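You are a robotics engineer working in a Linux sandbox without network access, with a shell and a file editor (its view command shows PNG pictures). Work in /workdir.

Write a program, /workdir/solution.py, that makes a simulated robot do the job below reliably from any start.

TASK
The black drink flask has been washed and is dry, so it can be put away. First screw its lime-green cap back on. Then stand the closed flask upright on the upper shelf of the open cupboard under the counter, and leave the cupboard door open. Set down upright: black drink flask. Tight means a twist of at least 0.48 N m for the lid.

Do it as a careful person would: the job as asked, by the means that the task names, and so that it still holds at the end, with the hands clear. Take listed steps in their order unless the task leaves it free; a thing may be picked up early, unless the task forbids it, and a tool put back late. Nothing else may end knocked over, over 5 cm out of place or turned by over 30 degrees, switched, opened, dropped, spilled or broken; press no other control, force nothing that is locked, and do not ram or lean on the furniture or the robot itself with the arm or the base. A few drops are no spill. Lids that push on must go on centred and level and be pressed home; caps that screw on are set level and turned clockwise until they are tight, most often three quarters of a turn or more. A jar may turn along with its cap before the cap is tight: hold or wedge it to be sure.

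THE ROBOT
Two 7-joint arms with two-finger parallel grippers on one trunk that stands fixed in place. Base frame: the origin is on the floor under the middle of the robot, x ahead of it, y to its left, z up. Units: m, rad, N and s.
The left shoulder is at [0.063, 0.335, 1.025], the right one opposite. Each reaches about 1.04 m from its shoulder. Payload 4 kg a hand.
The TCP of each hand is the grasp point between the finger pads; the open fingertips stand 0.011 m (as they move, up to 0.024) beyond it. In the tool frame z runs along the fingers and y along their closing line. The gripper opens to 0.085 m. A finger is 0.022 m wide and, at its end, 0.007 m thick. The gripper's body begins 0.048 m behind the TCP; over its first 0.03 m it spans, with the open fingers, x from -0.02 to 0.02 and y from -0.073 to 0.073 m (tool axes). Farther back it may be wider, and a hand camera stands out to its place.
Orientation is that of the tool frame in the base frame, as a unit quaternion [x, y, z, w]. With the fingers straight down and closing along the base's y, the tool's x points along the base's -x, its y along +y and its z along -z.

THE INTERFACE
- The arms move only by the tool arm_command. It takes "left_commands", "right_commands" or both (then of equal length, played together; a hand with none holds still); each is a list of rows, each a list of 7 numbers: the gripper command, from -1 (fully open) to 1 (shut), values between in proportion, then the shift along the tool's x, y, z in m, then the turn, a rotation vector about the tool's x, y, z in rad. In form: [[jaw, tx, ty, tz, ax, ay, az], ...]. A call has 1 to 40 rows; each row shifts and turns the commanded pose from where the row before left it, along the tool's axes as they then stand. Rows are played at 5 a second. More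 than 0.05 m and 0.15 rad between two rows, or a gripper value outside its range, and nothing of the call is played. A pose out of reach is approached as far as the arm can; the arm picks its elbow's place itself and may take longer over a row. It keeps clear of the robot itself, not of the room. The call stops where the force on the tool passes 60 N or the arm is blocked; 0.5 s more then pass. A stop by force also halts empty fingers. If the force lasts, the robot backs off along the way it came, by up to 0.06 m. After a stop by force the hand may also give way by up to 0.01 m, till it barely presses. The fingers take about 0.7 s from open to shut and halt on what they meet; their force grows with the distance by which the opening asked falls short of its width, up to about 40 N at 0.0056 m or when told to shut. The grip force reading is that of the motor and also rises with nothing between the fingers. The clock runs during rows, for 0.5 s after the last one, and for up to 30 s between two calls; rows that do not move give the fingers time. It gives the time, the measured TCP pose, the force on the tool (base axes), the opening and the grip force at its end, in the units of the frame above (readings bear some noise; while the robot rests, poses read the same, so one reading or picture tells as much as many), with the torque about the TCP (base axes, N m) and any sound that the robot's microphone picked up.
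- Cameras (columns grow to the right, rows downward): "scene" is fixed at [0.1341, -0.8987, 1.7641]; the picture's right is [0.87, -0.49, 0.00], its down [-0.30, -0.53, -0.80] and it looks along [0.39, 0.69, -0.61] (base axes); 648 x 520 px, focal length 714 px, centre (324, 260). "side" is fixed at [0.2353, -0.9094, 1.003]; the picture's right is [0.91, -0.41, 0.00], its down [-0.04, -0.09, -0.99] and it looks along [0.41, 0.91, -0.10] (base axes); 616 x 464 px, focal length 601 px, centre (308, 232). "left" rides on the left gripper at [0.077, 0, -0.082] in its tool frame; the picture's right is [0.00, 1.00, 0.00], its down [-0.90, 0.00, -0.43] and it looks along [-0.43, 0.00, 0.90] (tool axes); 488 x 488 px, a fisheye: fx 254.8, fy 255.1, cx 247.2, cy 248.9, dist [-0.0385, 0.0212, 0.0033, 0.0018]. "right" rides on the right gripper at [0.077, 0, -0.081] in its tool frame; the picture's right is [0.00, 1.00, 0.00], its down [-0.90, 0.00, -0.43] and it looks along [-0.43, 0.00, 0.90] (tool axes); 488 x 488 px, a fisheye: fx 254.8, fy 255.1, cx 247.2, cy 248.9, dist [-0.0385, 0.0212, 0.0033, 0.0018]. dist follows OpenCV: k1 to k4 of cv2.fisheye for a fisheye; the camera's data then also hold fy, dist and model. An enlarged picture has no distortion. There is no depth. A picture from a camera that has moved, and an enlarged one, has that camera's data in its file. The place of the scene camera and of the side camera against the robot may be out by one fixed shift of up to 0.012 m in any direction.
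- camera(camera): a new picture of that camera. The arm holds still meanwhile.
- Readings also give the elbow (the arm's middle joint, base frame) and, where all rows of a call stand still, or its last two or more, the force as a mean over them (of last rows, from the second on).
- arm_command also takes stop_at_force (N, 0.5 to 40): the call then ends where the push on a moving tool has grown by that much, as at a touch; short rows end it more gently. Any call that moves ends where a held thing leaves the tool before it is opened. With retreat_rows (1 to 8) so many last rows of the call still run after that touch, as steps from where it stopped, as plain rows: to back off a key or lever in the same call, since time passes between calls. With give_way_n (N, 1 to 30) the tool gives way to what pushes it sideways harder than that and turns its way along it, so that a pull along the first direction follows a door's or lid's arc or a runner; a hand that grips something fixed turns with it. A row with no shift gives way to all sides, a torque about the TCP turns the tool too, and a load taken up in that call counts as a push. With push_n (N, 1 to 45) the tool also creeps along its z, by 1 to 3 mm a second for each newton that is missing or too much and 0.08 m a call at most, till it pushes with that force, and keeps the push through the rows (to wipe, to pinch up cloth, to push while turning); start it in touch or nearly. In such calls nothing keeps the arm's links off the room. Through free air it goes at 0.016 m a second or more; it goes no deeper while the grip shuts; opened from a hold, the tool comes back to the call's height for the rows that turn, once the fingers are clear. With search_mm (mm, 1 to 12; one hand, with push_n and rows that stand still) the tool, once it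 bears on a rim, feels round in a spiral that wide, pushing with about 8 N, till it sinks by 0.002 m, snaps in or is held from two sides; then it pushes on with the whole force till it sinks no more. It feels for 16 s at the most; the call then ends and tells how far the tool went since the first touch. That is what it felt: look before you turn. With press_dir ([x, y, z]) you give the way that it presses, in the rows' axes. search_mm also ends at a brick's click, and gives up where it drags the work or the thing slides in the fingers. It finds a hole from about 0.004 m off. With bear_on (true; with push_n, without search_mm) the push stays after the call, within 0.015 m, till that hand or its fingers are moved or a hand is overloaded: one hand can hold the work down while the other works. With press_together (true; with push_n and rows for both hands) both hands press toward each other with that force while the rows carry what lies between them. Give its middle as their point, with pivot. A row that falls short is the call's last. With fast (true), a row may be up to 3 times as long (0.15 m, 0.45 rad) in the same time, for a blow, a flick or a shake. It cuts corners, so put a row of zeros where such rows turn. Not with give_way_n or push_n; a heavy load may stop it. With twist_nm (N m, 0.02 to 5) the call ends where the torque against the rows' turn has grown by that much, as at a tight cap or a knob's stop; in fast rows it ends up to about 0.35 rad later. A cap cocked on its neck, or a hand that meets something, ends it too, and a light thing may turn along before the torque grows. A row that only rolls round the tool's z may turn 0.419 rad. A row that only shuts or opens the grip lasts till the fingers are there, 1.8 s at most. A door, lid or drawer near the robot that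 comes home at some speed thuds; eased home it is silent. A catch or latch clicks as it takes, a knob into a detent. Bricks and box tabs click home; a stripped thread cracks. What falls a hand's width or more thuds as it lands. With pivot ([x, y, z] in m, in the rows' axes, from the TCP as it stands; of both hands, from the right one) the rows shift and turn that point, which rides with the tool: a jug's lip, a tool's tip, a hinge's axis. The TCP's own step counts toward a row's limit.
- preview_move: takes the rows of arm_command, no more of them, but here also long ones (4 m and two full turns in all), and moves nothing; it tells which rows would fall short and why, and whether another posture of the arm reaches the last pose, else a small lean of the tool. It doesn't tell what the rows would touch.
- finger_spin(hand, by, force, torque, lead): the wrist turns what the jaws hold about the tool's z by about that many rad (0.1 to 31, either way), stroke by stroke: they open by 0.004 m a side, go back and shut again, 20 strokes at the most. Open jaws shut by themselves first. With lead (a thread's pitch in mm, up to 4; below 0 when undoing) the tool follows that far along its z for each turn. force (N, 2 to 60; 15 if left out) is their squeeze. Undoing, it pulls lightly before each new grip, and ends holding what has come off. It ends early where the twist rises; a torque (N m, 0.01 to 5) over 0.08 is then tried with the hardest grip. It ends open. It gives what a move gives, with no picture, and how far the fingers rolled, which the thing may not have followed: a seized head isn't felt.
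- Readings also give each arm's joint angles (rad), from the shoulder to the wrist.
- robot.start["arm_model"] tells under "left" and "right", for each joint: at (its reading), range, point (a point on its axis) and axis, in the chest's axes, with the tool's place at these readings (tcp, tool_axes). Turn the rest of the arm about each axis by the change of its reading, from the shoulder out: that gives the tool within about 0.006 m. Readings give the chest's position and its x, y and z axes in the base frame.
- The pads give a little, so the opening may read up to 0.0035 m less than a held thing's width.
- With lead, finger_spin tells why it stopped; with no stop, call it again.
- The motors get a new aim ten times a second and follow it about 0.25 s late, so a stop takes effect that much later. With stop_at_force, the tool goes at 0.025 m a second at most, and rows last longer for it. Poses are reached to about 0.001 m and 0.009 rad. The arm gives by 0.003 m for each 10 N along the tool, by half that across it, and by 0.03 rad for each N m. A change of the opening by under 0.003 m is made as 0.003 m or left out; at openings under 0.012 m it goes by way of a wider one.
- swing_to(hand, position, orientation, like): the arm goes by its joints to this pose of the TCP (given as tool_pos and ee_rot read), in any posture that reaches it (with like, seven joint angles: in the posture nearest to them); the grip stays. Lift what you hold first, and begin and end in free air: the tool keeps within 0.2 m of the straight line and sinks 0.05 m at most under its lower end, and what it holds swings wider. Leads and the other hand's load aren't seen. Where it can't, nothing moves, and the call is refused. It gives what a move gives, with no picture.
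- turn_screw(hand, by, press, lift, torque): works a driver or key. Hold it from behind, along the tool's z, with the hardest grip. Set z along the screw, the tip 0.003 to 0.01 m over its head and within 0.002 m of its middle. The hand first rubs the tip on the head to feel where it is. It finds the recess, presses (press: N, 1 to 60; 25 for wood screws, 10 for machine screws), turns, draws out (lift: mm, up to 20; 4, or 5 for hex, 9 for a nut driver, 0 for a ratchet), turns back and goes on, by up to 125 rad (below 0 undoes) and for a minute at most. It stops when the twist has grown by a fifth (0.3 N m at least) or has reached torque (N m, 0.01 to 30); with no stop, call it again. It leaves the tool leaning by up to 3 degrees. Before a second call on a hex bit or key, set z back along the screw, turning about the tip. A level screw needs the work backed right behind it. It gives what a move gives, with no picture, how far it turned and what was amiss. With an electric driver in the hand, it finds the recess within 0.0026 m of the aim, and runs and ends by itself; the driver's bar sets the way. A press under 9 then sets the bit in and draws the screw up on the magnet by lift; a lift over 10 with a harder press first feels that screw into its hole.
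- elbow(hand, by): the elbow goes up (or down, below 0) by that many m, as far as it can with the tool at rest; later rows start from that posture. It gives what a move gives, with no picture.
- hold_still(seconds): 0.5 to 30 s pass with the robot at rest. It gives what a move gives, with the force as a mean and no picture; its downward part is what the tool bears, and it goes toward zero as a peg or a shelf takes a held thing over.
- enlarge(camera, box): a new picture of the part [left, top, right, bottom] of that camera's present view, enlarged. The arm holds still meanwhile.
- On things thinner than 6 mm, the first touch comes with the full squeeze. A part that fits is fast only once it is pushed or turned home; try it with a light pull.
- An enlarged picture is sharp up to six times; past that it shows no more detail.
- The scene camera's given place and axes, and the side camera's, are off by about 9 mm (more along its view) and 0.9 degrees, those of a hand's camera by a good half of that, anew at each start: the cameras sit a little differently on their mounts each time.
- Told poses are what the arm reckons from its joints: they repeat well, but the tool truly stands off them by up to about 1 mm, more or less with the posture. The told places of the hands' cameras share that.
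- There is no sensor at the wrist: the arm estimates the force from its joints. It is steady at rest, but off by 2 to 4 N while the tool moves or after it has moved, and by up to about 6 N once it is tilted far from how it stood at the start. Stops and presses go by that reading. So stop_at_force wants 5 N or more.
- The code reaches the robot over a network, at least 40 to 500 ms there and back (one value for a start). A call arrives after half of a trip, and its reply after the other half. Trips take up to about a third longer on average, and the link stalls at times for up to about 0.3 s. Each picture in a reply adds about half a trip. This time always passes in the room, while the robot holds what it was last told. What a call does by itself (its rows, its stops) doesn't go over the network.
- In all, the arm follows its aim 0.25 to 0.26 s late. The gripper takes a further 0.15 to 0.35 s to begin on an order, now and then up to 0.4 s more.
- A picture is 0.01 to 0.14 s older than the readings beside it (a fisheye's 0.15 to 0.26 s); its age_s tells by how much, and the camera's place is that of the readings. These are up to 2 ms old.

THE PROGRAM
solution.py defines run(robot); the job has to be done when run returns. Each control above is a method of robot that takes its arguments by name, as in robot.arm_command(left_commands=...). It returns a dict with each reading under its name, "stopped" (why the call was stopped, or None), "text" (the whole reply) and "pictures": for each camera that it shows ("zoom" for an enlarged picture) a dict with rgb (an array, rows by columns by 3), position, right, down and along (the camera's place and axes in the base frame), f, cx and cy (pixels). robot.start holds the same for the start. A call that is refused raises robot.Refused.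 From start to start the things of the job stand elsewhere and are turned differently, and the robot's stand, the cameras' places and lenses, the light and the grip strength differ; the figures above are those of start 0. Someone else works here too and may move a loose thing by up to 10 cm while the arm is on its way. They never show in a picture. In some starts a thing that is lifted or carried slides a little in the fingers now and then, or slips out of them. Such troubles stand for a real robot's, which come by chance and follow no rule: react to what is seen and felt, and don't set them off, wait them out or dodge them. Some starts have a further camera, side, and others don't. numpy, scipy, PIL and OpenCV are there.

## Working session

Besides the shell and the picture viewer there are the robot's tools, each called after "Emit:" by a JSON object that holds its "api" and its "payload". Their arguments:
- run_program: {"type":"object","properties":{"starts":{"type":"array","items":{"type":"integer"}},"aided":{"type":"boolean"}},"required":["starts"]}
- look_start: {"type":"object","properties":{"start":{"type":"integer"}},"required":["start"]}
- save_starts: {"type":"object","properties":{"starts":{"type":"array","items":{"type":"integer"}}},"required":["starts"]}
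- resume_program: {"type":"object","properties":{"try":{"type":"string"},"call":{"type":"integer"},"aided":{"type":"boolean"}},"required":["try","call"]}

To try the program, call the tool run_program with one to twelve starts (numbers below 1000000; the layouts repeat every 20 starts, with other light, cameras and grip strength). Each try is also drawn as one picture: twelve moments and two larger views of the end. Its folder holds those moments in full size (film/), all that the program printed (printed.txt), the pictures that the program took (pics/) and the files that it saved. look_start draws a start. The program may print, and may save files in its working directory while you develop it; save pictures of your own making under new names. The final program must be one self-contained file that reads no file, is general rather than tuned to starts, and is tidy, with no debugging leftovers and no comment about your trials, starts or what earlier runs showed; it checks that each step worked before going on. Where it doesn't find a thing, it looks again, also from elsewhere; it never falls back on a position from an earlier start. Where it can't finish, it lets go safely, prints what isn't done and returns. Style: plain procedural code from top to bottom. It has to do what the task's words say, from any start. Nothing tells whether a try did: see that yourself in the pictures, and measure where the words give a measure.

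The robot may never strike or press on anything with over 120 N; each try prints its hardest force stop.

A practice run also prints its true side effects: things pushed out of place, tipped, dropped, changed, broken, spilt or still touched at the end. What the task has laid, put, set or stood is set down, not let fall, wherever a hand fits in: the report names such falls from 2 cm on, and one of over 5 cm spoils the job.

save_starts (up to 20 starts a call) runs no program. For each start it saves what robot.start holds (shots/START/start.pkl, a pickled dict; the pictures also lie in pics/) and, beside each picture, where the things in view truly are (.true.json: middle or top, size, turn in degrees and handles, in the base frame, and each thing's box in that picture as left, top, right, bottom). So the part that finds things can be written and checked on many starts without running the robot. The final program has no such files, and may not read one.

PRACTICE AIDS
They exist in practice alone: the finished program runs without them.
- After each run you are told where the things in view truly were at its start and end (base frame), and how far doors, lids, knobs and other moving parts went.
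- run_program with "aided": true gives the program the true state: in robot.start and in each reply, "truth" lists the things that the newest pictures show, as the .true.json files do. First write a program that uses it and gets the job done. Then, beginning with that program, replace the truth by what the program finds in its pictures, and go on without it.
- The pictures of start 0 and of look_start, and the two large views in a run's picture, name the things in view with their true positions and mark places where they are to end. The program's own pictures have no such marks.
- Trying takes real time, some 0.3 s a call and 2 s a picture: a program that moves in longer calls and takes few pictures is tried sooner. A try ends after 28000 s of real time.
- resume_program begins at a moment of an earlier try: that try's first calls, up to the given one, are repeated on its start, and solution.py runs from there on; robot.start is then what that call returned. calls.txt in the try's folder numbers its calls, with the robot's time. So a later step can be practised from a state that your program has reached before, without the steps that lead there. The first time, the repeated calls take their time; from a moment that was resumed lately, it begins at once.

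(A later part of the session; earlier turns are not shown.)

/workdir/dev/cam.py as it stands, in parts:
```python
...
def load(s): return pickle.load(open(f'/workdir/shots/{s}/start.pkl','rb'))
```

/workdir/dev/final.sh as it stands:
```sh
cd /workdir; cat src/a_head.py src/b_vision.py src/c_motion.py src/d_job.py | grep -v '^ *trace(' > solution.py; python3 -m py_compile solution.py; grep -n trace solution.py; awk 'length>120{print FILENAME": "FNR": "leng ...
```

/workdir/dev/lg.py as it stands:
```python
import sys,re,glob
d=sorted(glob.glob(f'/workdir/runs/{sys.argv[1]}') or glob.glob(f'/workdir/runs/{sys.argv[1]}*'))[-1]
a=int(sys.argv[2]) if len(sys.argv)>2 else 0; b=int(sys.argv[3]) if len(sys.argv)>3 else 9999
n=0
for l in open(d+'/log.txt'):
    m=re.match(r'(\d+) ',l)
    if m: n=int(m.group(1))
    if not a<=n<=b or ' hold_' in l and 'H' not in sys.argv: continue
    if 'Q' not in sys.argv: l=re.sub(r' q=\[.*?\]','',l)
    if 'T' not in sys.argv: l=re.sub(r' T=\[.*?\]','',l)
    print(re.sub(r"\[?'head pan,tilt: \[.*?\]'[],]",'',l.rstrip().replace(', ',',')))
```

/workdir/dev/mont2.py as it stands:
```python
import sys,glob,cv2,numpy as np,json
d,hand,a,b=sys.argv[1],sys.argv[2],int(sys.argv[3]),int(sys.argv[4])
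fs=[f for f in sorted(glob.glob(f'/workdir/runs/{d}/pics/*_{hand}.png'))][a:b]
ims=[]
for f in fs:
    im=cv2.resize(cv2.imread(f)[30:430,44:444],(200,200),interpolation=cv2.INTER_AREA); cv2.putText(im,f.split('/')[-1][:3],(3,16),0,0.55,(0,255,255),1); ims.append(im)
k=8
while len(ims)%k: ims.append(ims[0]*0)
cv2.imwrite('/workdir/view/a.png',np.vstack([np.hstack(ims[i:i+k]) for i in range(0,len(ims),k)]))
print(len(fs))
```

```bash
cd /workdir && for s in 127 147; do python3 dev/lg.py 036_start$s | grep arm_c | tail -8 | cut -c1-100; echo; done; python3 dev/lg.py 036_start113 58 72 | cut -c1-170; python3 dev/lg.py 034_start88 55 68 | cut -c1-170; sh dev/final.sh; cp solution.py dev/final_037.py; python3 -m pyflakes solution.py 2>&1 | head; grep -n "open(\|pickle\|trace\|truth" solution.py
```

```text
136 arm_c r t=219.1 p=[0.5398,-0.3553,0.575] w=0.0669 g=23.0 F=[-2.2,0.2,-1.0]
139 arm_c r t=222.5 p=[0.6382,-0.3546,0.5753] w=0.0669 g=22.6 F=[-2.0,1.3,-1.5]
142 arm_c r t=226.6 p=[0.6773,-0.3541,0.5745] w=0.0669 g=22.6 F=[-2.8,1.1,-0.6] {'stop_at_force': 8}
145 arm_c r t=232.1 p=[0.7443,-0.3542,0.5753] w=0.0669 g=22.6 F=[-2.8,0.6,-0.5] {'stop_at_force': 8}
148 arm_c r t=235.4 p=[0.7453,-0.354,0.5664] w=0.0669 g=22.9 F=[-1.9,0.4,1.5] {'stop_at_force': 7} [
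149 arm_c r t=237.3 p=[0.7444,-0.3534,0.5664] w=0.0851 g=0.0 F=[-1.5,0.4,1.2]
150 arm_c r t=238.9 p=[0.6882,-0.3335,0.5665] w=0.0851 g=0.0 F=[-2.9,-0.7,-0.4]
153 arm_c r t=242.2 p=[0.5391,-0.3541,0.5659] w=0.0851 g=0.1 F=[-2.1,0.2,-0.3]

139 arm_c r t=253.7 p=[0.5364,-0.3597,0.5741] w=0.0671 g=24.8 F=[3.4,-0.3,0.5]
142 arm_c r t=257.8 p=[0.6346,-0.3612,0.5749] w=0.0671 g=24.3 F=[3.6,0.5,-0.5]
145 arm_c r t=262.6 p=[0.6736,-0.3597,0.5749] w=0.0671 g=24.1 F=[1.6,1.0,-0.1] {'stop_at_force': 8}
148 arm_c r t=268.6 p=[0.7407,-0.36,0.5751] w=0.0671 g=24.7 F=[1.4,-1.6,1.8] {'stop_at_force': 8}
151 arm_c r t=272.8 p=[0.7413,-0.3601,0.5661] w=0.0671 g=24.4 F=[2.7,-0.2,2.1] {'stop_at_force': 7} 
152 arm_c r t=274.9 p=[0.7413,-0.3601,0.5661] w=0.085 g=0.1 F=[2.9,0.3,1.5]
153 arm_c r t=276.7 p=[0.6837,-0.3392,0.5665] w=0.085 g=0.1 F=[3.8,0.1,4.8]
156 arm_c r t=280.8 p=[0.5358,-0.3606,0.5662] w=0.085 g=0.1 F=[4.2,-0.6,3.4]

58 arm_c r t=76.5 p=[0.7729,-0.0999,0.7738] w=0.0496 g=41.7 F=[-0.1,-1.9,2.5]
59 arm_c r t=77.9 p=[0.7733,-0.1005,0.7859] w=0.0496 g=41.5 F=[-1.6,-0.9,1.7]
61 camera right pic19
   # cap in hand (array([ 3.5, 0.5,11.9]),array([-0.02,-0.02, 1.  ]))
   # posture upright
62 arm_c r t=80.8 p=[0.7736,-0.1021,0.9225] w=0.0072 g=1.6 F=[-1.4,1.0,3.1]  ['stopped in row 5 (right hand): the held thing left the tool; the commanded pose is now the 
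63 arm_c r t=83.2 p=[0.7737,-0.1019,0.9225] w=0.0852 g=0.1 F=[-0.7,-0.1,2.3]
64 arm_c r t=85.2 p=[0.7736,-0.1018,1.0607] w=0.0852 g=0.0 F=[-1.5,-0.1,2.6]
65 arm_c r t=87.8 p=[0.4995,-0.1699,1.0499] w=0.0852 g=0.1 F=[-0.2,-1.0,3.6]
66 swing r t=89.7 p=[0.4998,-0.1702,1.0499] w=0.0852 g=0.0 F=[-0.5,-2.3,1.5]
68 camera left pic20
   # cap on [0.7395,0.0397,0.9602]
69 arm_c r t=92.3 p=[0.5001,-0.1699,1.05] w=0.0852 g=0.0 F=[-1.4,-2.2,2.5]
71 camera right pic21
   # cap [0.7905,-0.0964,0.7607] [0.0,0.0,1.0] spot [0.74,0.0436,0.75]
72 arm_c r t=96.4 p=[0.783,-0.0955,1.0492] w=0.0852 g=0.2 F=[-0.3,-1.0,2.1]
55 arm_c r t=81.0 p=[0.7217,-0.051,0.7735] w=0.0492 g=22.8 F=[1.2,0.2,0.9]
56 arm_c r t=82.6 p=[0.7226,-0.0515,0.7849] w=0.0492 g=22.9 F=[1.4,0.3,1.7]
58 camera right pic18
   # cap in hand (array([ 0.9, 0.1,15. ]),array([-0.03,-0.  , 1.  ]))
   # posture upright
59 arm_c r t=86.6 p=[0.7235,-0.0511,1.0152] w=0.0133 g=1.6 F=[1.5,0.4,1.8]  ['heard: thud','stopped in row 8 (right hand): the held thing left the tool; the commanded pos
60 arm_c r t=88.9 p=[0.7235,-0.0508,1.0155] w=0.0851 g=0.0 F=[1.6,0.2,2.1]
61 arm_c r t=90.6 p=[0.7232,-0.0508,1.0602] w=0.0851 g=0.1 F=[0.9,1.4,1.6]
62 arm_c r t=93.1 p=[0.4998,-0.1704,1.0498] w=0.0851 g=0.0 F=[0.4,0.6,1.3]
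63 swing r t=94.7 p=[0.5006,-0.1694,1.0499] w=0.0851 g=0.1 F=[0.6,-0.8,1.7]
65 camera left pic19
   # cap on [0.7154,0.0877,0.9612]
66 arm_c r t=97.7 p=[0.5001,-0.1704,1.05] w=0.0851 g=0.0 F=[0.5,-0.8,2.0]
68 camera right pic20
   # cap [0.7094,-0.0474,0.7607] [0.0,0.0,1.0] spot [0.7164,0.0926,0.75]
929 solution.py
python3.13: No module named pyflakes
```

Emit:
{"api": "run_program", "payload": {"starts": [160,161,162,163,164,165,166,167,168,169,170,171]}}

```text
start 160: the program ran to its end; ended at 246 s after 153 calls; force stops 0; side effects: none; picture: runs/037_start160/film.png
truly, at the start (base frame, m): black drink bottle middle [0.783, 0.076, 0.866], turned 146.0 degrees
truly, at the end (base frame, m): black drink bottle middle [0.74, -0.113, 0.56], turned 136.0 degrees; lid middle [0.74, -0.113, 0.669], turned 5.0 degrees; right counter cupboard door middle [0.423, -0.405, 0.434], turned to 105.0 degrees (shut 0.0, open 108.0); paper cup middle [0.839, 0.029, 0.5], turned -90.0 degrees; red-label pastry middle [0.895, -0.145, 0.762], turned -78.0 degrees; mooncake middle [0.814, 0.198, 0.46], turned -90.0 degrees; orange date cake pack middle [0.9, -0.24, 0.763], turned -10.0 degrees; mooncake middle [0.912, 0.0, 0.766], turned -82.0 degrees; hand brush middle [0.819, -0.107, 0.207], turned -90.0 degrees
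truly, parts that move: right counter cupboard door turns from 0 (shut) to 108 (open) degrees: 105 at the start, 105 to 105 on the way, 105 at the end
Done: the cap is tight and the flask stands on the upper shelf.

start 161: the program ran to its end; ended at 292 s after 156 calls; force stops 0; side effects: none; picture: runs/037_start161/film.png
truly, at the start (base frame, m): black drink bottle middle [0.659, 0.153, 0.866], turned 132.0 degrees
truly, at the end (base frame, m): black drink bottle middle [0.742, -0.231, 0.56], turned 122.0 degrees; top counter cupboard shelf top [0.939, 0.093, 0.444], turned -90.0 degrees; lid middle [0.742, -0.231, 0.669], turned 5.0 degrees; right counter cupboard door middle [0.423, -0.405, 0.434], turned to 105.0 degrees (shut 0.0, open 108.0); paper cup middle [0.805, -0.107, 0.5], turned -90.0 degrees; orange date cake pack middle [0.9, -0.24, 0.763], turned -10.0 degrees; red-label pastry middle [0.895, -0.145, 0.762], turned -78.0 degrees; yellow egg cake pack middle [0.9, -0.335, 0.763], turned -160.0 degrees
truly, parts that move: right counter cupboard door turns from 0 (shut) to 108 (open) degrees: 105 at the start, 105 to 105 on the way, 105 at the end
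Done: the cap is tight and the flask stands on the upper shelf.

start 162: the program ran to its end; ended at 256 s after 179 calls; force stops 0; side effects: none; picture: runs/037_start162/film.png
truly, at the start (base frame, m): black drink bottle middle [0.7, 0.157, 0.866], turned -142.0 degrees
truly, at the end (base frame, m): black drink bottle middle [0.738, 0.014, 0.56], turned -136.0 degrees; top counter cupboard shelf top [0.939, 0.143, 0.444], turned -90.0 degrees; lid middle [0.738, 0.014, 0.669], turned 18.0 degrees; paper cup middle [0.839, -0.113, 0.5], turned -90.0 degrees; left counter cupboard door middle [0.651, 0.367, 0.434], turned to 0.0 degrees (shut 0.0, open 108.0); right counter cupboard door middle [0.423, -0.355, 0.434], turned to 105.0 degrees (shut 0.0, open 108.0); red-label pastry middle [0.895, -0.095, 0.762], turned -78.0 degrees; mooncake middle [0.912, 0.05, 0.766], turned -82.0 degrees; mooncake middle [0.904, 0.248, 0.46], turned -90.0 degrees
truly, parts that move: right counter cupboard door turns from 0 (shut) to 108 (open) degrees: 105 at the start, 105 to 105 on the way, 105 at the end; left counter cupboard door turns from 0 (shut) to 108 (open) degrees: 0 at the start, 0 to 0 on the way, 0 at the end
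Done: the cap is tight and the flask stands on the upper shelf.

start 163: the program ran to its end; ended at 261 s after 184 calls; force stops 0; side effects: none; picture: runs/037_start163/film.png
truly, at the start (base frame, m): black drink bottle middle [0.622, 0.244, 0.866], turned 104.0 degrees
truly, at the end (base frame, m): black drink bottle middle [0.745, -0.245, 0.56], turned 106.0 degrees; top counter cupboard shelf top [0.939, 0.093, 0.444], turned -90.0 degrees; lid middle [0.745, -0.245, 0.669], turned 11.0 degrees; right counter cupboard door middle [0.423, -0.405, 0.434], turned to 105.0 degrees (shut 0.0, open 108.0); paper cup middle [0.801, -0.107, 0.5], turned -90.0 degrees; orange date cake pack middle [0.9, -0.24, 0.763], turned -10.0 degrees; red-label pastry middle [0.895, -0.145, 0.762], turned -78.0 degrees; yellow egg cake pack middle [0.9, -0.335, 0.763], turned -160.0 degrees
truly, parts that move: right counter cupboard door turns from 0 (shut) to 108 (open) degrees: 105 at the start, 105 to 105 on the way, 105 at the end
Done: the cap is tight and the flask stands on the upper shelf.

start 164: the program ran to its end; ended at 276 s after 159 calls; force stops 0; side effects: none; picture: runs/037_start164/film.png
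truly, at the start (base frame, m): black drink bottle middle [0.665, 0.287, 0.866], turned 139.0 degrees
truly, at the end (base frame, m): black drink bottle middle [0.739, -0.117, 0.56], turned 135.0 degrees; lid middle [0.739, -0.117, 0.669], turned 10.0 degrees; right counter cupboard door middle [0.423, -0.405, 0.434], turned to 105.0 degrees (shut 0.0, open 108.0); paper cup middle [0.839, 0.085, 0.5], turned -90.0 degrees; red-label pastry middle [0.895, -0.145, 0.762], turned -78.0 degrees; orange date cake pack middle [0.9, -0.24, 0.763], turned -10.0 degrees; mooncake middle [0.814, 0.198, 0.46], turned -90.0 degrees; mooncake middle [0.912, 0.0, 0.766], turned -82.0 degrees; hand brush middle [0.819, -0.107, 0.207], turned -90.0 degrees
truly, parts that move: right counter cupboard door turns from 0 (shut) to 108 (open) degrees: 105 at the start, 105 to 105 on the way, 105 at the end
Done: the cap is tight and the flask stands on the upper shelf.

start 165: the program ran to its end; ended at 324 s after 202 calls; force stops 0; side effects: none; picture: runs/037_start165/film.png
truly, at the start (base frame, m): black drink bottle middle [0.8, 0.257, 0.866], turned 41.0 degrees
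truly, at the end (base frame, m): black drink bottle middle [0.787, -0.064, 0.56], turned 46.0 degrees; lid middle [0.787, -0.064, 0.669], turned 14.0 degrees; right counter cupboard door middle [0.473, -0.355, 0.434], turned to 105.0 degrees (shut 0.0, open 108.0); paper cup middle [0.889, 0.115, 0.5], turned -90.0 degrees; red-label pastry middle [0.945, -0.095, 0.762], turned -78.0 degrees; mooncake middle [0.864, 0.248, 0.46], turned -90.0 degrees; orange date cake pack middle [0.95, -0.19, 0.763], turned -10.0 degrees; mooncake middle [0.962, 0.05, 0.766], turned -82.0 degrees; hand brush middle [0.869, -0.058, 0.207], turned -90.0 degrees
truly, parts that move: right counter cupboard door turns from 0 (shut) to 108 (open) degrees: 105 at the start, 105 to 105 on the way, 105 at the end; left counter cupboard door turns from 0 (shut) to 108 (open) degrees: 0 at the start, 0 to 0 on the way, 0 at the end
Done: the cap is tight and the flask stands on the upper shelf.

start 166: the program ran to its end; ended at 234 s after 153 calls; force stops 0; side effects: none; picture: runs/037_start166/film.png
truly, at the start (base frame, m): black drink bottle middle [0.76, 0.007, 0.866], turned 52.0 degrees; top counter cupboard shelf top [0.939, 0.043, 0.444], turned -90.0 degrees
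truly, at the end (base frame, m): black drink bottle middle [0.741, -0.127, 0.56], turned 49.0 degrees; top counter cupboard shelf top [0.939, 0.043, 0.444], turned -90.0 degrees; lid middle [0.741, -0.127, 0.669], turned 11.0 degrees; paper cup middle [0.839, -0.26, 0.5], turned -90.0 degrees; right counter cupboard door middle [0.423, -0.455, 0.434], turned to 105.0 degrees (shut 0.0, open 108.0); mooncake middle [0.814, 0.148, 0.46], turned -90.0 degrees; red-label pastry middle [0.895, -0.195, 0.762], turned -78.0 degrees; mooncake middle [0.912, -0.05, 0.766], turned -82.0 degrees; left counter cupboard door middle [0.651, 0.267, 0.434], turned to 0.0 degrees (shut 0.0, open 108.0); orange date cake pack middle [0.9, -0.29, 0.763], turned -10.0 degrees; hand brush middle [0.819, -0.157, 0.207], turned -90.0 degrees
truly, parts that move: right counter cupboard door turns from 0 (shut) to 108 (open) degrees: 105 at the start, 105 to 105 on the way, 105 at the end; left counter cupboard door turns from 0 (shut) to 108 (open) degrees: 0 at the start, 0 to 0 on the way, 0 at the end
Done: the cap is tight and the flask stands on the upper shelf.

start 167: the program ran to its end; ended at 259 s after 181 calls; force stops 0; side effects: none; picture: runs/037_start167/film.png
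truly, at the start (base frame, m): black drink bottle middle [0.721, 0.153, 0.866], turned 122.0 degrees
truly, at the end (base frame, m): black drink bottle middle [0.738, -0.362, 0.56], turned 85.0 degrees; top counter cupboard shelf top [0.939, -0.007, 0.444], turned -90.0 degrees; right counter cupboard door middle [0.423, -0.505, 0.434], turned to 105.0 degrees (shut 0.0, open 108.0); lid middle [0.738, -0.362, 0.67], turned -20.0 degrees; paper cup middle [0.728, -0.207, 0.5], turned -90.0 degrees; orange date cake pack middle [0.9, -0.34, 0.763], turned -10.0 degrees; yellow egg cake pack middle [0.9, -0.435, 0.763], turned -160.0 degrees; red-label pastry middle [0.895, -0.245, 0.762], turned -78.0 degrees
truly, parts that move: right counter cupboard door turns from 0 (shut) to 108 (open) degrees: 105 at the start, 105 to 105 on the way, 105 at the end
Done: the cap is tight and the flask stands on the upper shelf.

start 168: the program ran to its end; ended at 306 s after 198 calls; force stops 0; side effects: none; picture: runs/037_start168/film.png
truly, at the start (base frame, m): black drink bottle middle [0.637, 0.005, 0.866], turned -57.0 degrees
truly, at the end (base frame, m): black drink bottle middle [0.747, -0.116, 0.56], turned -60.0 degrees; top counter cupboard shelf top [0.939, 0.093, 0.444], turned -90.0 degrees; lid middle [0.747, -0.116, 0.67], turned 20.0 degrees; paper cup middle [0.839, -0.246, 0.5], turned -90.0 degrees; right counter cupboard door middle [0.423, -0.405, 0.434], turned to 105.0 degrees (shut 0.0, open 108.0); red-label pastry middle [0.895, -0.145, 0.762], turned -78.0 degrees; mooncake middle [0.814, 0.198, 0.46], turned -90.0 degrees; orange date cake pack middle [0.9, -0.24, 0.763], turned -10.0 degrees; mooncake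 middle [0.912, 0.0, 0.766], turned -82.0 degrees; hand brush middle [0.819, -0.107, 0.207], turned -90.0 degrees
truly, parts that move: right counter cupboard door turns from 0 (shut) to 108 (open) degrees: 105 at the start, 105 to 105 on the way, 105 at the end
Done: the cap is tight and the flask stands on the upper shelf.

start 169: the program ran to its end; ended at 290 s after 152 calls; force stops 0; side effects: none; picture: runs/037_start169/film.png
truly, at the start (base frame, m): black drink bottle middle [0.662, 0.147, 0.866], turned -7.0 degrees; top counter cupboard shelf top [0.989, 0.043, 0.444], turned -90.0 degrees
truly, at the end (base frame, m): black drink bottle middle [0.79, -0.164, 0.56], turned -16.0 degrees; top counter cupboard shelf top [0.989, 0.043, 0.444], turned -90.0 degrees; lid middle [0.79, -0.164, 0.669], turned 7.0 degrees; right counter cupboard door middle [0.473, -0.455, 0.434], turned to 105.0 degrees (shut 0.0, open 108.0); paper cup middle [0.985, -0.157, 0.5], turned -90.0 degrees; red-label pastry middle [0.945, -0.195, 0.762], turned -78.0 degrees; orange date cake pack middle [0.95, -0.29, 0.763], turned -10.0 degrees; mooncake middle [0.864, 0.148, 0.46], turned -90.0 degrees; mooncake middle [0.962, -0.05, 0.766], turned -82.0 degrees; hand brush middle [0.869, -0.158, 0.207], turned -90.0 degrees
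truly, parts that move: right counter cupboard door turns from 0 (shut) to 108 (open) degrees: 105 at the start, 105 to 105 on the way, 105 at the end
Done: the cap is tight and the flask stands on the upper shelf.

start 170: the program ran to its end; ended at 233 s after 159 calls; force stops 0; side effects: none; picture: runs/037_start170/film.png
truly, at the start (base frame, m): black drink bottle middle [0.736, 0.217, 0.866], turned 23.0 degrees
truly, at the end (base frame, m): black drink bottle middle [0.74, -0.131, 0.56], turned 18.0 degrees; top counter cupboard shelf top [0.939, 0.043, 0.444], turned -90.0 degrees; lid middle [0.74, -0.131, 0.669], turned 11.0 degrees; paper cup middle [0.839, -0.27, 0.5], turned -90.0 degrees; right counter cupboard door middle [0.423, -0.455, 0.434], turned to 105.0 degrees (shut 0.0, open 108.0); mooncake middle [0.814, 0.148, 0.46], turned -90.0 degrees; red-label pastry middle [0.895, -0.195, 0.762], turned -78.0 degrees; mooncake middle [0.912, -0.05, 0.766], turned -82.0 degrees; left counter cupboard door middle [0.651, 0.267, 0.434], turned to 0.0 degrees (shut 0.0, open 108.0); orange date cake pack middle [0.9, -0.29, 0.763], turned -10.0 degrees; hand brush middle [0.819, -0.157, 0.207], turned -90.0 degrees
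truly, parts that move: shop scale tare button slides from 0 (shut) to 2 (open) mm: -0 at the start, -0 to -0 on the way, -0 at the end; right counter cupboard door turns from 0 (shut) to 108 (open) degrees: 105 at the start, 105 to 105 on the way, 105 at the end; left counter cupboard door turns from 0 (shut) to 108 (open) degrees: 0 at the start, 0 to 0 on the way, 0 at the end
Done: the cap is tight and the flask stands on the upper shelf.

start 171: the program ran to its end; ended at 321 s after 235 calls; force stops 0; side effects: none; picture: runs/037_start171/film.png
truly, at the start (base frame, m): black drink bottle middle [0.779, 0.054, 0.866], turned 7.0 degrees; top counter cupboard shelf top [0.989, 0.093, 0.444], turned -90.0 degrees
truly, at the end (base frame, m): black drink bottle middle [0.791, -0.114, 0.56], turned 6.0 degrees; top counter cupboard shelf top [0.989, 0.093, 0.444], turned -90.0 degrees; lid middle [0.791, -0.114, 0.669], turned 19.0 degrees; right counter cupboard door middle [0.473, -0.405, 0.434], turned to 105.0 degrees (shut 0.0, open 108.0); paper cup middle [0.978, -0.107, 0.5], turned -90.0 degrees; red-label pastry middle [0.945, -0.145, 0.762], turned -78.0 degrees; mooncake middle [0.864, 0.198, 0.46], turned -90.0 degrees; orange date cake pack middle [0.95, -0.24, 0.763], turned -10.0 degrees; mooncake middle [0.962, 0.0, 0.766], turned -82.0 degrees; hand brush middle [0.869, -0.108, 0.207], turned -90.0 degrees
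truly, parts that move: right counter cupboard door turns from 0 (shut) to 108 (open) degrees: 105 at the start, 105 to 105 on the way, 105 at the end
Done: the cap is tight and the flask stands on the upper shelf.
```

Emit:
{"api": "run_program", "payload": {"starts": [172,173,174,175,176,177,178,179,180,182,187,195]}}

```text
start 172: the program ran to its end; ended at 245 s after 159 calls; force stops 0; side effects: none; picture: runs/038_start172/film.png
truly, at the start (base frame, m): black drink bottle middle [0.675, 0.285, 0.866], turned 173.0 degrees
truly, at the end (base frame, m): black drink bottle middle [0.741, -0.113, 0.56], turned 164.0 degrees; top counter cupboard shelf top [0.939, 0.093, 0.444], turned -90.0 degrees; lid middle [0.741, -0.113, 0.669], turned 6.0 degrees; paper cup middle [0.839, -0.253, 0.5], turned -90.0 degrees; right counter cupboard door middle [0.423, -0.405, 0.434], turned to 105.0 degrees (shut 0.0, open 108.0); red-label pastry middle [0.895, -0.145, 0.762], turned -78.0 degrees; mooncake middle [0.814, 0.198, 0.46], turned -90.0 degrees; orange date cake pack middle [0.9, -0.24, 0.763], turned -10.0 degrees; mooncake middle [0.912, 0.0, 0.766], turned -82.0 degrees; hand brush middle [0.819, -0.107, 0.207], turned -90.0 degrees
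truly, parts that move: right counter cupboard door turns from 0 (shut) to 108 (open) degrees: 105 at the start, 105 to 105 on the way, 105 at the end
Done: the cap is tight and the flask stands on the upper shelf.

start 173: the program ran to its end; ended at 237 s after 159 calls; force stops 0; side effects: none; picture: runs/038_start173/film.png
truly, at the start (base frame, m): black drink bottle middle [0.794, 0.216, 0.866], turned 95.0 degrees
truly, at the end (base frame, m): black drink bottle middle [0.79, -0.307, 0.56], turned 74.0 degrees; top counter cupboard shelf top [0.989, 0.043, 0.444], turned -90.0 degrees; lid middle [0.79, -0.307, 0.669], turned -5.0 degrees; right counter cupboard door middle [0.473, -0.455, 0.434], turned to 105.0 degrees (shut 0.0, open 108.0); paper cup middle [0.796, -0.157, 0.5], turned -90.0 degrees; orange date cake pack middle [0.95, -0.29, 0.763], turned -10.0 degrees; yellow egg cake pack middle [0.95, -0.385, 0.763], turned -160.0 degrees; red-label pastry middle [0.945, -0.195, 0.762], turned -78.0 degrees
truly, parts that move: shop scale tare button slides from 0 (shut) to 2 (open) mm: -0 at the start, -0 to -0 on the way, -0 at the end; right counter cupboard door turns from 0 (shut) to 108 (open) degrees: 105 at the start, 105 to 105 on the way, 105 at the end
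Done: the cap is tight and the flask stands on the upper shelf.

start 174: the program ran to its end; ended at 274 s after 162 calls; force stops 0; side effects: none; picture: runs/038_start174/film.png
truly, at the start (base frame, m): black drink bottle middle [0.855, 0.278, 0.866], turned -87.0 degrees
truly, at the end (base frame, m): black drink bottle middle [0.79, -0.051, 0.56], turned -91.0 degrees; top counter cupboard shelf top [0.989, 0.143, 0.444], turned -90.0 degrees; lid middle [0.79, -0.051, 0.669], turned 10.0 degrees; paper cup middle [0.889, -0.177, 0.5], turned -90.0 degrees; right counter cupboard door middle [0.473, -0.355, 0.434], turned to 105.0 degrees (shut 0.0, open 108.0); red-label pastry middle [0.945, -0.095, 0.762], turned -78.0 degrees; mooncake middle [0.864, 0.248, 0.46], turned -90.0 degrees; orange date cake pack middle [0.95, -0.19, 0.763], turned -10.0 degrees; mooncake middle [0.962, 0.05, 0.766], turned -82.0 degrees; hand brush middle [0.869, -0.058, 0.207], turned -90.0 degrees
truly, parts that move: right counter cupboard door turns from 0 (shut) to 108 (open) degrees: 105 at the start, 105 to 105 on the way, 105 at the end; left counter cupboard door turns from 0 (shut) to 108 (open) degrees: 0 at the start, 0 to 0 on the way, 0 at the end
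Done: the cap is tight and the flask stands on the upper shelf.

start 175: the program ran to its end; ended at 266 s after 156 calls; force stops 0; side effects: none; picture: runs/038_start175/film.png
truly, at the start (base frame, m): black drink bottle middle [0.816, 0.174, 0.866], turned 157.0 degrees; top counter cupboard shelf top [0.989, 0.043, 0.444], turned -90.0 degrees
truly, at the end (base frame, m): black drink bottle middle [0.793, -0.306, 0.56], turned 139.0 degrees; top counter cupboard shelf top [0.989, 0.043, 0.444], turned -90.0 degrees; lid middle [0.793, -0.306, 0.669], turned -3.0 degrees; right counter cupboard door middle [0.473, -0.455, 0.434], turned to 105.0 degrees (shut 0.0, open 108.0); paper cup middle [0.824, -0.157, 0.5], turned -90.0 degrees; orange date cake pack middle [0.95, -0.29, 0.763], turned -10.0 degrees; yellow egg cake pack middle [0.95, -0.385, 0.763], turned -160.0 degrees; red-label pastry middle [0.945, -0.195, 0.762], turned -78.0 degrees
truly, parts that move: right counter cupboard door turns from 0 (shut) to 108 (open) degrees: 105 at the start, 105 to 105 on the way, 105 at the end
Done: the cap is tight and the flask stands on the upper shelf.

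start 176: the program ran to its end; ended at 229 s after 156 calls; force stops 0; side effects: none; picture: runs/038_start176/film.png
truly, at the start (base frame, m): black drink bottle middle [0.743, 0.213, 0.866], turned -108.0 degrees
truly, at the end (base frame, m): black drink bottle middle [0.741, -0.238, 0.56], turned -113.0 degrees; top counter cupboard shelf top [0.939, -0.007, 0.444], turned -90.0 degrees; lid middle [0.741, -0.238, 0.669], turned 8.0 degrees; paper cup middle [0.839, -0.152, 0.5], turned -90.0 degrees; right counter cupboard door middle [0.423, -0.505, 0.434], turned to 105.0 degrees (shut 0.0, open 108.0); red-label pastry middle [0.895, -0.245, 0.762], turned -78.0 degrees; orange date cake pack middle [0.9, -0.34, 0.763], turned -10.0 degrees; hand brush middle [0.819, -0.207, 0.207], turned -90.0 degrees; mooncake middle [0.912, -0.1, 0.766], turned -82.0 degrees; mooncake middle [0.814, 0.098, 0.46], turned -90.0 degrees
truly, parts that move: shop scale tare button slides from 0 (shut) to 2 (open) mm: -0 at the start, -0 to -0 on the way, -0 at the end; green print button slides from 0 (shut) to 3 (open) mm: -0 at the start, -0 to -0 on the way, -0 at the end; right counter cupboard door turns from 0 (shut) to 108 (open) degrees: 105 at the start, 105 to 105 on the way, 105 at the end
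Done: the cap is tight and the flask stands on the upper shelf.

start 177: the program ran to its end; ended at 271 s after 179 calls; force stops 0; side effects: none; picture: runs/038_start177/film.png
truly, at the start (base frame, m): black drink bottle middle [0.702, 0.2, 0.866], turned -87.0 degrees
truly, at the end (base frame, m): black drink bottle middle [0.737, -0.111, 0.56], turned -87.0 degrees; top counter cupboard shelf top [0.939, 0.093, 0.444], turned -90.0 degrees; lid middle [0.737, -0.111, 0.67], turned 13.0 degrees; right counter cupboard door middle [0.423, -0.405, 0.434], turned to 105.0 degrees (shut 0.0, open 108.0); red-label pastry middle [0.895, -0.145, 0.762], turned -78.0 degrees; paper cup middle [0.949, -0.107, 0.5], turned -90.0 degrees; mooncake middle [0.814, 0.198, 0.46], turned -90.0 degrees; orange date cake pack middle [0.9, -0.24, 0.763], turned -10.0 degrees; mooncake middle [0.912, 0.0, 0.766], turned -82.0 degrees; hand brush middle [0.819, -0.107, 0.207], turned -90.0 degrees
truly, parts that move: right counter cupboard door turns from 0 (shut) to 108 (open) degrees: 105 at the start, 105 to 105 on the way, 105 at the end
Done: the cap is tight and the flask stands on the upper shelf.

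start 178: the program ran to its end; ended at 262 s after 159 calls; force stops 0; side effects: none; picture: runs/038_start178/film.png
truly, at the start (base frame, m): black drink bottle middle [0.772, 0.231, 0.866], turned 113.0 degrees
truly, at the end (base frame, m): black drink bottle middle [0.739, -0.188, 0.56], turned 102.0 degrees; top counter cupboard shelf top [0.939, 0.043, 0.444], turned -90.0 degrees; lid middle [0.739, -0.188, 0.669], turned 4.0 degrees; right counter cupboard door middle [0.423, -0.455, 0.434], turned to 105.0 degrees (shut 0.0, open 108.0); paper cup middle [0.839, -0.072, 0.5], turned -90.0 degrees; red-label pastry middle [0.895, -0.195, 0.762], turned -78.0 degrees; orange date cake pack middle [0.9, -0.29, 0.763], turned -10.0 degrees; hand brush middle [0.819, -0.157, 0.207], turned -90.0 degrees; mooncake middle [0.912, -0.05, 0.766], turned -82.0 degrees; mooncake middle [0.814, 0.148, 0.46], turned -90.0 degrees
truly, parts that move: shop scale tare button slides from 0 (shut) to 2 (open) mm: -0 at the start, -0 to -0 on the way, -0 at the end; green print button slides from 0 (shut) to 3 (open) mm: -0 at the start, -0 to -0 on the way, -0 at the end; right counter cupboard door turns from 0 (shut) to 108 (open) degrees: 105 at the start, 105 to 105 on the way, 105 at the end
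Done: the cap is tight and the flask stands on the upper shelf.

start 179: the program ran to its end; ended at 289 s after 162 calls; force stops 0; side effects: none; picture: runs/038_start179/film.png
truly, at the start (base frame, m): black drink bottle middle [0.739, 0.338, 0.866], turned -69.0 degrees
truly, at the end (base frame, m): black drink bottle middle [0.739, -0.266, 0.56], turned -84.0 degrees; top counter cupboard shelf top [0.939, 0.093, 0.444], turned -90.0 degrees; right counter cupboard door middle [0.423, -0.405, 0.434], turned to 105.0 degrees (shut 0.0, open 108.0); lid middle [0.739, -0.266, 0.669], turned -1.0 degrees; paper cup middle [0.735, -0.107, 0.5], turned -90.0 degrees; orange date cake pack middle [0.9, -0.24, 0.763], turned -10.0 degrees; yellow egg cake pack middle [0.9, -0.335, 0.763], turned -160.0 degrees; red-label pastry middle [0.895, -0.145, 0.762], turned -78.0 degrees
truly, parts that move: shop scale tare button slides from 0 (shut) to 2 (open) mm: -0 at the start, -0 to -0 on the way, -0 at the end; green print button slides from 0 (shut) to 3 (open) mm: -0 at the start, -0 to -0 on the way, -0 at the end; right counter cupboard door turns from 0 (shut) to 108 (open) degrees: 105 at the start, 105 to 105 on the way, 105 at the end
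Done: the cap is tight and the flask stands on the upper shelf.

start 180: the program ran to its end; ended at 305 s after 199 calls; force stops 0; side effects: none; picture: runs/038_start180/film.png
truly, at the start (base frame, m): black drink bottle middle [0.783, 0.076, 0.866], turned 146.0 degrees
truly, at the end (base frame, m): black drink bottle middle [0.737, -0.115, 0.56], turned 126.0 degrees; lid middle [0.737, -0.115, 0.669], turned -5.0 degrees; right counter cupboard door middle [0.423, -0.405, 0.434], turned to 105.0 degrees (shut 0.0, open 108.0); paper cup middle [0.839, 0.029, 0.5], turned -90.0 degrees; red-label pastry middle [0.895, -0.145, 0.762], turned -78.0 degrees; mooncake middle [0.814, 0.198, 0.46], turned -90.0 degrees; orange date cake pack middle [0.9, -0.24, 0.763], turned -10.0 degrees; mooncake middle [0.912, 0.0, 0.766], turned -82.0 degrees; hand brush middle [0.819, -0.107, 0.207], turned -90.0 degrees
truly, parts that move: right counter cupboard door turns from 0 (shut) to 108 (open) degrees: 105 at the start, 105 to 105 on the way, 105 at the end
Done: the cap is tight and the flask stands on the upper shelf.

start 182: the program ran to its end; ended at 274 s after 196 calls; force stops 0; side effects: none; picture: runs/038_start182/film.png
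truly, at the start (base frame, m): black drink bottle middle [0.7, 0.157, 0.866], turned -142.0 degrees
truly, at the end (base frame, m): black drink bottle middle [0.741, 0.019, 0.56], turned -129.0 degrees; top counter cupboard shelf top [0.939, 0.143, 0.444], turned -90.0 degrees; lid middle [0.741, 0.019, 0.669], turned 23.0 degrees; paper cup middle [0.839, -0.113, 0.5], turned -90.0 degrees; mooncake middle [0.814, 0.248, 0.46], turned -90.0 degrees; left counter cupboard door middle [0.651, 0.367, 0.434], turned to 0.0 degrees (shut 0.0, open 108.0); right counter cupboard door middle [0.423, -0.355, 0.434], turned to 105.0 degrees (shut 0.0, open 108.0); red-label pastry middle [0.895, -0.095, 0.762], turned -78.0 degrees; mooncake middle [0.912, 0.05, 0.766], turned -82.0 degrees; mooncake middle [0.904, 0.248, 0.46], turned -90.0 degrees
truly, parts that move: right counter cupboard door turns from 0 (shut) to 108 (open) degrees: 105 at the start, 105 to 105 on the way, 105 at the end; left counter cupboard door turns from 0 (shut) to 108 (open) degrees: 0 at the start, 0 to 0 on the way, 0 at the end
Done: the cap is tight and the flask stands on the upper shelf.

start 187: the program ran to its end; ended at 278 s after 156 calls; force stops 0; side effects: none; picture: runs/038_start187/film.png
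truly, at the start (base frame, m): black drink bottle middle [0.721, 0.153, 0.866], turned 122.0 degrees
truly, at the end (base frame, m): black drink bottle middle [0.738, -0.363, 0.56], turned 95.0 degrees; top counter cupboard shelf top [0.939, -0.007, 0.444], turned -90.0 degrees; right counter cupboard door middle [0.423, -0.505, 0.434], turned to 105.0 degrees (shut 0.0, open 108.0); lid middle [0.738, -0.363, 0.67], turned -8.0 degrees; paper cup middle [0.728, -0.207, 0.5], turned -90.0 degrees; orange date cake pack middle [0.9, -0.34, 0.763], turned -10.0 degrees; yellow egg cake pack middle [0.9, -0.435, 0.763], turned -160.0 degrees; red-label pastry middle [0.895, -0.245, 0.762], turned -78.0 degrees
truly, parts that move: right counter cupboard door turns from 0 (shut) to 108 (open) degrees: 105 at the start, 105 to 105 on the way, 105 at the end
Done: the cap is tight and the flask stands on the upper shelf.

start 195: the program ran to its end; ended at 231 s after 156 calls; force stops 0; side effects: none; picture: runs/038_start195/film.png
truly, at the start (base frame, m): black drink bottle middle [0.816, 0.174, 0.866], turned 157.0 degrees
truly, at the end (base frame, m): black drink bottle middle [0.788, -0.309, 0.56], turned 137.0 degrees; top counter cupboard shelf top [0.989, 0.043, 0.444], turned -90.0 degrees; right counter cupboard door middle [0.473, -0.455, 0.434], turned to 105.0 degrees (shut 0.0, open 108.0); lid middle [0.788, -0.309, 0.669], turned -4.0 degrees; paper cup middle [0.824, -0.157, 0.5], turned -90.0 degrees; orange date cake pack middle [0.95, -0.29, 0.763], turned -10.0 degrees; yellow egg cake pack middle [0.95, -0.385, 0.763], turned -160.0 degrees; red-label pastry middle [0.945, -0.195, 0.762], turned -78.0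 degrees
truly, parts that move: right counter cupboard door turns from 0 (shut) to 108 (open) degrees: 105 at the start, 105 to 105 on the way, 105 at the end
Done: the cap is tight and the flask stands on the upper shelf.
```

```bash
cd /workdir && cat > dev/slips.py <<'E'
# regrips and cap retakes, read off the camera places of final-build runs
import sys,glob,json,numpy as np
def tcp(j):
    r,d,a=(np.array(j[k]) for k in ('right','down','along')); x=-0.903*d-0.43*a; z=-0.43*d+0.903*a
    return np.array(j['position'])-0.077*x+0.082*z,z
for d in sorted(sum([glob.glob(f'/workdir/runs/{t}*') for t in sys.argv[1:]],[])):
    calls=[l.split()[-1] for l in open(d+'/calls.txt')]; o={}
    for h in ('left','right'):
        fs=sorted(glob.glob(f'{d}/pics/*_{h}.json')); P=[tcp(json.load(open(f))) for f in fs]
        back=[f.split('/')[-1][:3] for f,(p,z),(q,w) in zip(fs[1:],P,P[1:]) if abs(z[2])<0.3 and abs(w[2])<0.3 and 0.84<q[2]<0.93 and p[2]<0.95 and p[2]>0.84 and (q-p)@z<-0.085 and abs((q-p)@z+0.1)<0.012 and np.linalg.norm(np.cross((q-p)*[1,1,0],z*[1,1,0]))<0.012]
        o[h]=back
        if h=='right': lifts=[f.split('/')[-1][:3] for f,(p,z) in zip(fs,P) if z[2]<-0.6 and 0.78<p[2]<0.793]
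    print(d.split('/')[-1],len(calls),'calls; swings',calls.count('swing_to'),'spins',calls.count('finger_spin'),'regrips',o,'cap lifts',lifts)
E
python3 dev/slips.py 037 038; cmp solution.py runs/038_start172/solution.py && cmp solution.py runs/037_start160/solution.py && echo same
```

```text
037_start160 153 calls; swings 3 spins 2 regrips {'left': [], 'right': []} cap lifts ['066']
037_start161 156 calls; swings 3 spins 2 regrips {'left': [], 'right': []} cap lifts ['071']
037_start162 179 calls; swings 3 spins 2 regrips {'left': ['047'], 'right': []} cap lifts ['092']
037_start163 184 calls; swings 3 spins 2 regrips {'left': ['050'], 'right': []} cap lifts ['099']
037_start164 159 calls; swings 3 spins 2 regrips {'left': [], 'right': []} cap lifts ['074']
037_start165 202 calls; swings 3 spins 2 regrips {'left': ['049', '150'], 'right': []} cap lifts ['098']
037_start166 153 calls; swings 3 spins 2 regrips {'left': [], 'right': []} cap lifts ['065']
037_start167 181 calls; swings 3 spins 2 regrips {'left': [], 'right': ['166']} cap lifts ['072']
037_start168 198 calls; swings 3 spins 2 regrips {'left': ['111', '141'], 'right': []} cap lifts ['069']
037_start169 152 calls; swings 3 spins 2 regrips {'left': [], 'right': []} cap lifts ['071']
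037_start170 159 calls; swings 3 spins 2 regrips {'left': [], 'right': []} cap lifts ['072']
037_start171 235 calls; swings 5 spins 2 regrips {'left': ['183'], 'right': []} cap lifts ['065', '094', '134']
038_start172 159 calls; swings 3 spins 2 regrips {'left': [], 'right': []} cap lifts ['072']
038_start173 159 calls; swings 3 spins 2 regrips {'left': [], 'right': []} cap lifts ['072']
038_start174 162 calls; swings 3 spins 2 regrips {'left': [], 'right': []} cap lifts ['074']
038_start175 156 calls; swings 3 spins 2 regrips {'left': [], 'right': []} cap lifts ['070']
038_start176 156 calls; swings 3 spins 2 regrips {'left': [], 'right': []} cap lifts ['072']
038_start177 179 calls; swings 3 spins 2 regrips {'left': ['051'], 'right': []} cap lifts ['096']
038_start178 159 calls; swings 3 spins 2 regrips {'left': [], 'right': []} cap lifts ['073']
038_start179 162 calls; swings 3 spins 2 regrips {'left': [], 'right': []} cap lifts ['078']
038_start180 199 calls; swings 3 spins 2 regrips {'left': [], 'right': []} cap lifts ['066']
038_start182 196 calls; swings 3 spins 2 regrips {'left': ['050'], 'right': ['184']} cap lifts ['085']
038_start187 156 calls; swings 3 spins 2 regrips {'left': [], 'right': []} cap lifts ['074']
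038_start195 156 calls; swings 3 spins 2 regrips {'left': [], 'right': []} cap lifts ['068']
same
```

```bash
cd /workdir && cmp solution.py dev/final_037.py && echo same && python3 dev/slips.py 037 038; python3 dev/mont2.py 037_start171 right 3 35; ls view | head
```

```text
same
037_start160 153 calls; swings 3 spins 2 regrips {'left': [], 'right': []} cap lifts ['066']
037_start161 156 calls; swings 3 spins 2 regrips {'left': [], 'right': []} cap lifts ['071']
037_start162 179 calls; swings 3 spins 2 regrips {'left': ['047'], 'right': []} cap lifts ['092']
037_start163 184 calls; swings 3 spins 2 regrips {'left': ['050'], 'right': []} cap lifts ['099']
037_start164 159 calls; swings 3 spins 2 regrips {'left': [], 'right': []} cap lifts ['074']
037_start165 202 calls; swings 3 spins 2 regrips {'left': ['049', '150'], 'right': []} cap lifts ['098']
037_start166 153 calls; swings 3 spins 2 regrips {'left': [], 'right': []} cap lifts ['065']
037_start167 181 calls; swings 3 spins 2 regrips {'left': [], 'right': ['166']} cap lifts ['072']
037_start168 198 calls; swings 3 spins 2 regrips {'left': ['111', '141'], 'right': []} cap lifts ['069']
037_start169 152 calls; swings 3 spins 2 regrips {'left': [], 'right': []} cap lifts ['071']
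037_start170 159 calls; swings 3 spins 2 regrips {'left': [], 'right': []} cap lifts ['072']
037_start171 235 calls; swings 5 spins 2 regrips {'left': ['183'], 'right': []} cap lifts ['065', '094', '134']
038_start172 159 calls; swings 3 spins 2 regrips {'left': [], 'right': []} cap lifts ['072']
038_start173 159 calls; swings 3 spins 2 regrips {'left': [], 'right': []} cap lifts ['072']
038_start174 162 calls; swings 3 spins 2 regrips {'left': [], 'right': []} cap lifts ['074']
038_start175 156 calls; swings 3 spins 2 regrips {'left': [], 'right': []} cap lifts ['070']
038_start176 156 calls; swings 3 spins 2 regrips {'left': [], 'right': []} cap lifts ['072']
038_start177 179 calls; swings 3 spins 2 regrips {'left': ['051'], 'right': []} cap lifts ['096']
038_start178 159 calls; swings 3 spins 2 regrips {'left': [], 'right': []} cap lifts ['073']
038_start179 162 calls; swings 3 spins 2 regrips {'left': [], 'right': []} cap lifts ['078']
038_start180 199 calls; swings 3 spins 2 regrips {'left': [], 'right': []} cap lifts ['066']
038_start182 196 calls; swings 3 spins 2 regrips {'left': ['050'], 'right': ['184']} cap lifts ['085']
038_start187 156 calls; swings 3 spins 2 regrips {'left': [], 'right': []} cap lifts ['074']
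038_start195 156 calls; swings 3 spins 2 regrips {'left': [], 'right': []} cap lifts ['068']
30
a.png
m_left_0.png
m_left_1.png
m_right_0.png
m_right_1.png
m_scene_0.png
m_scene_1.png
m_side_0.png
m_side_1.png
```

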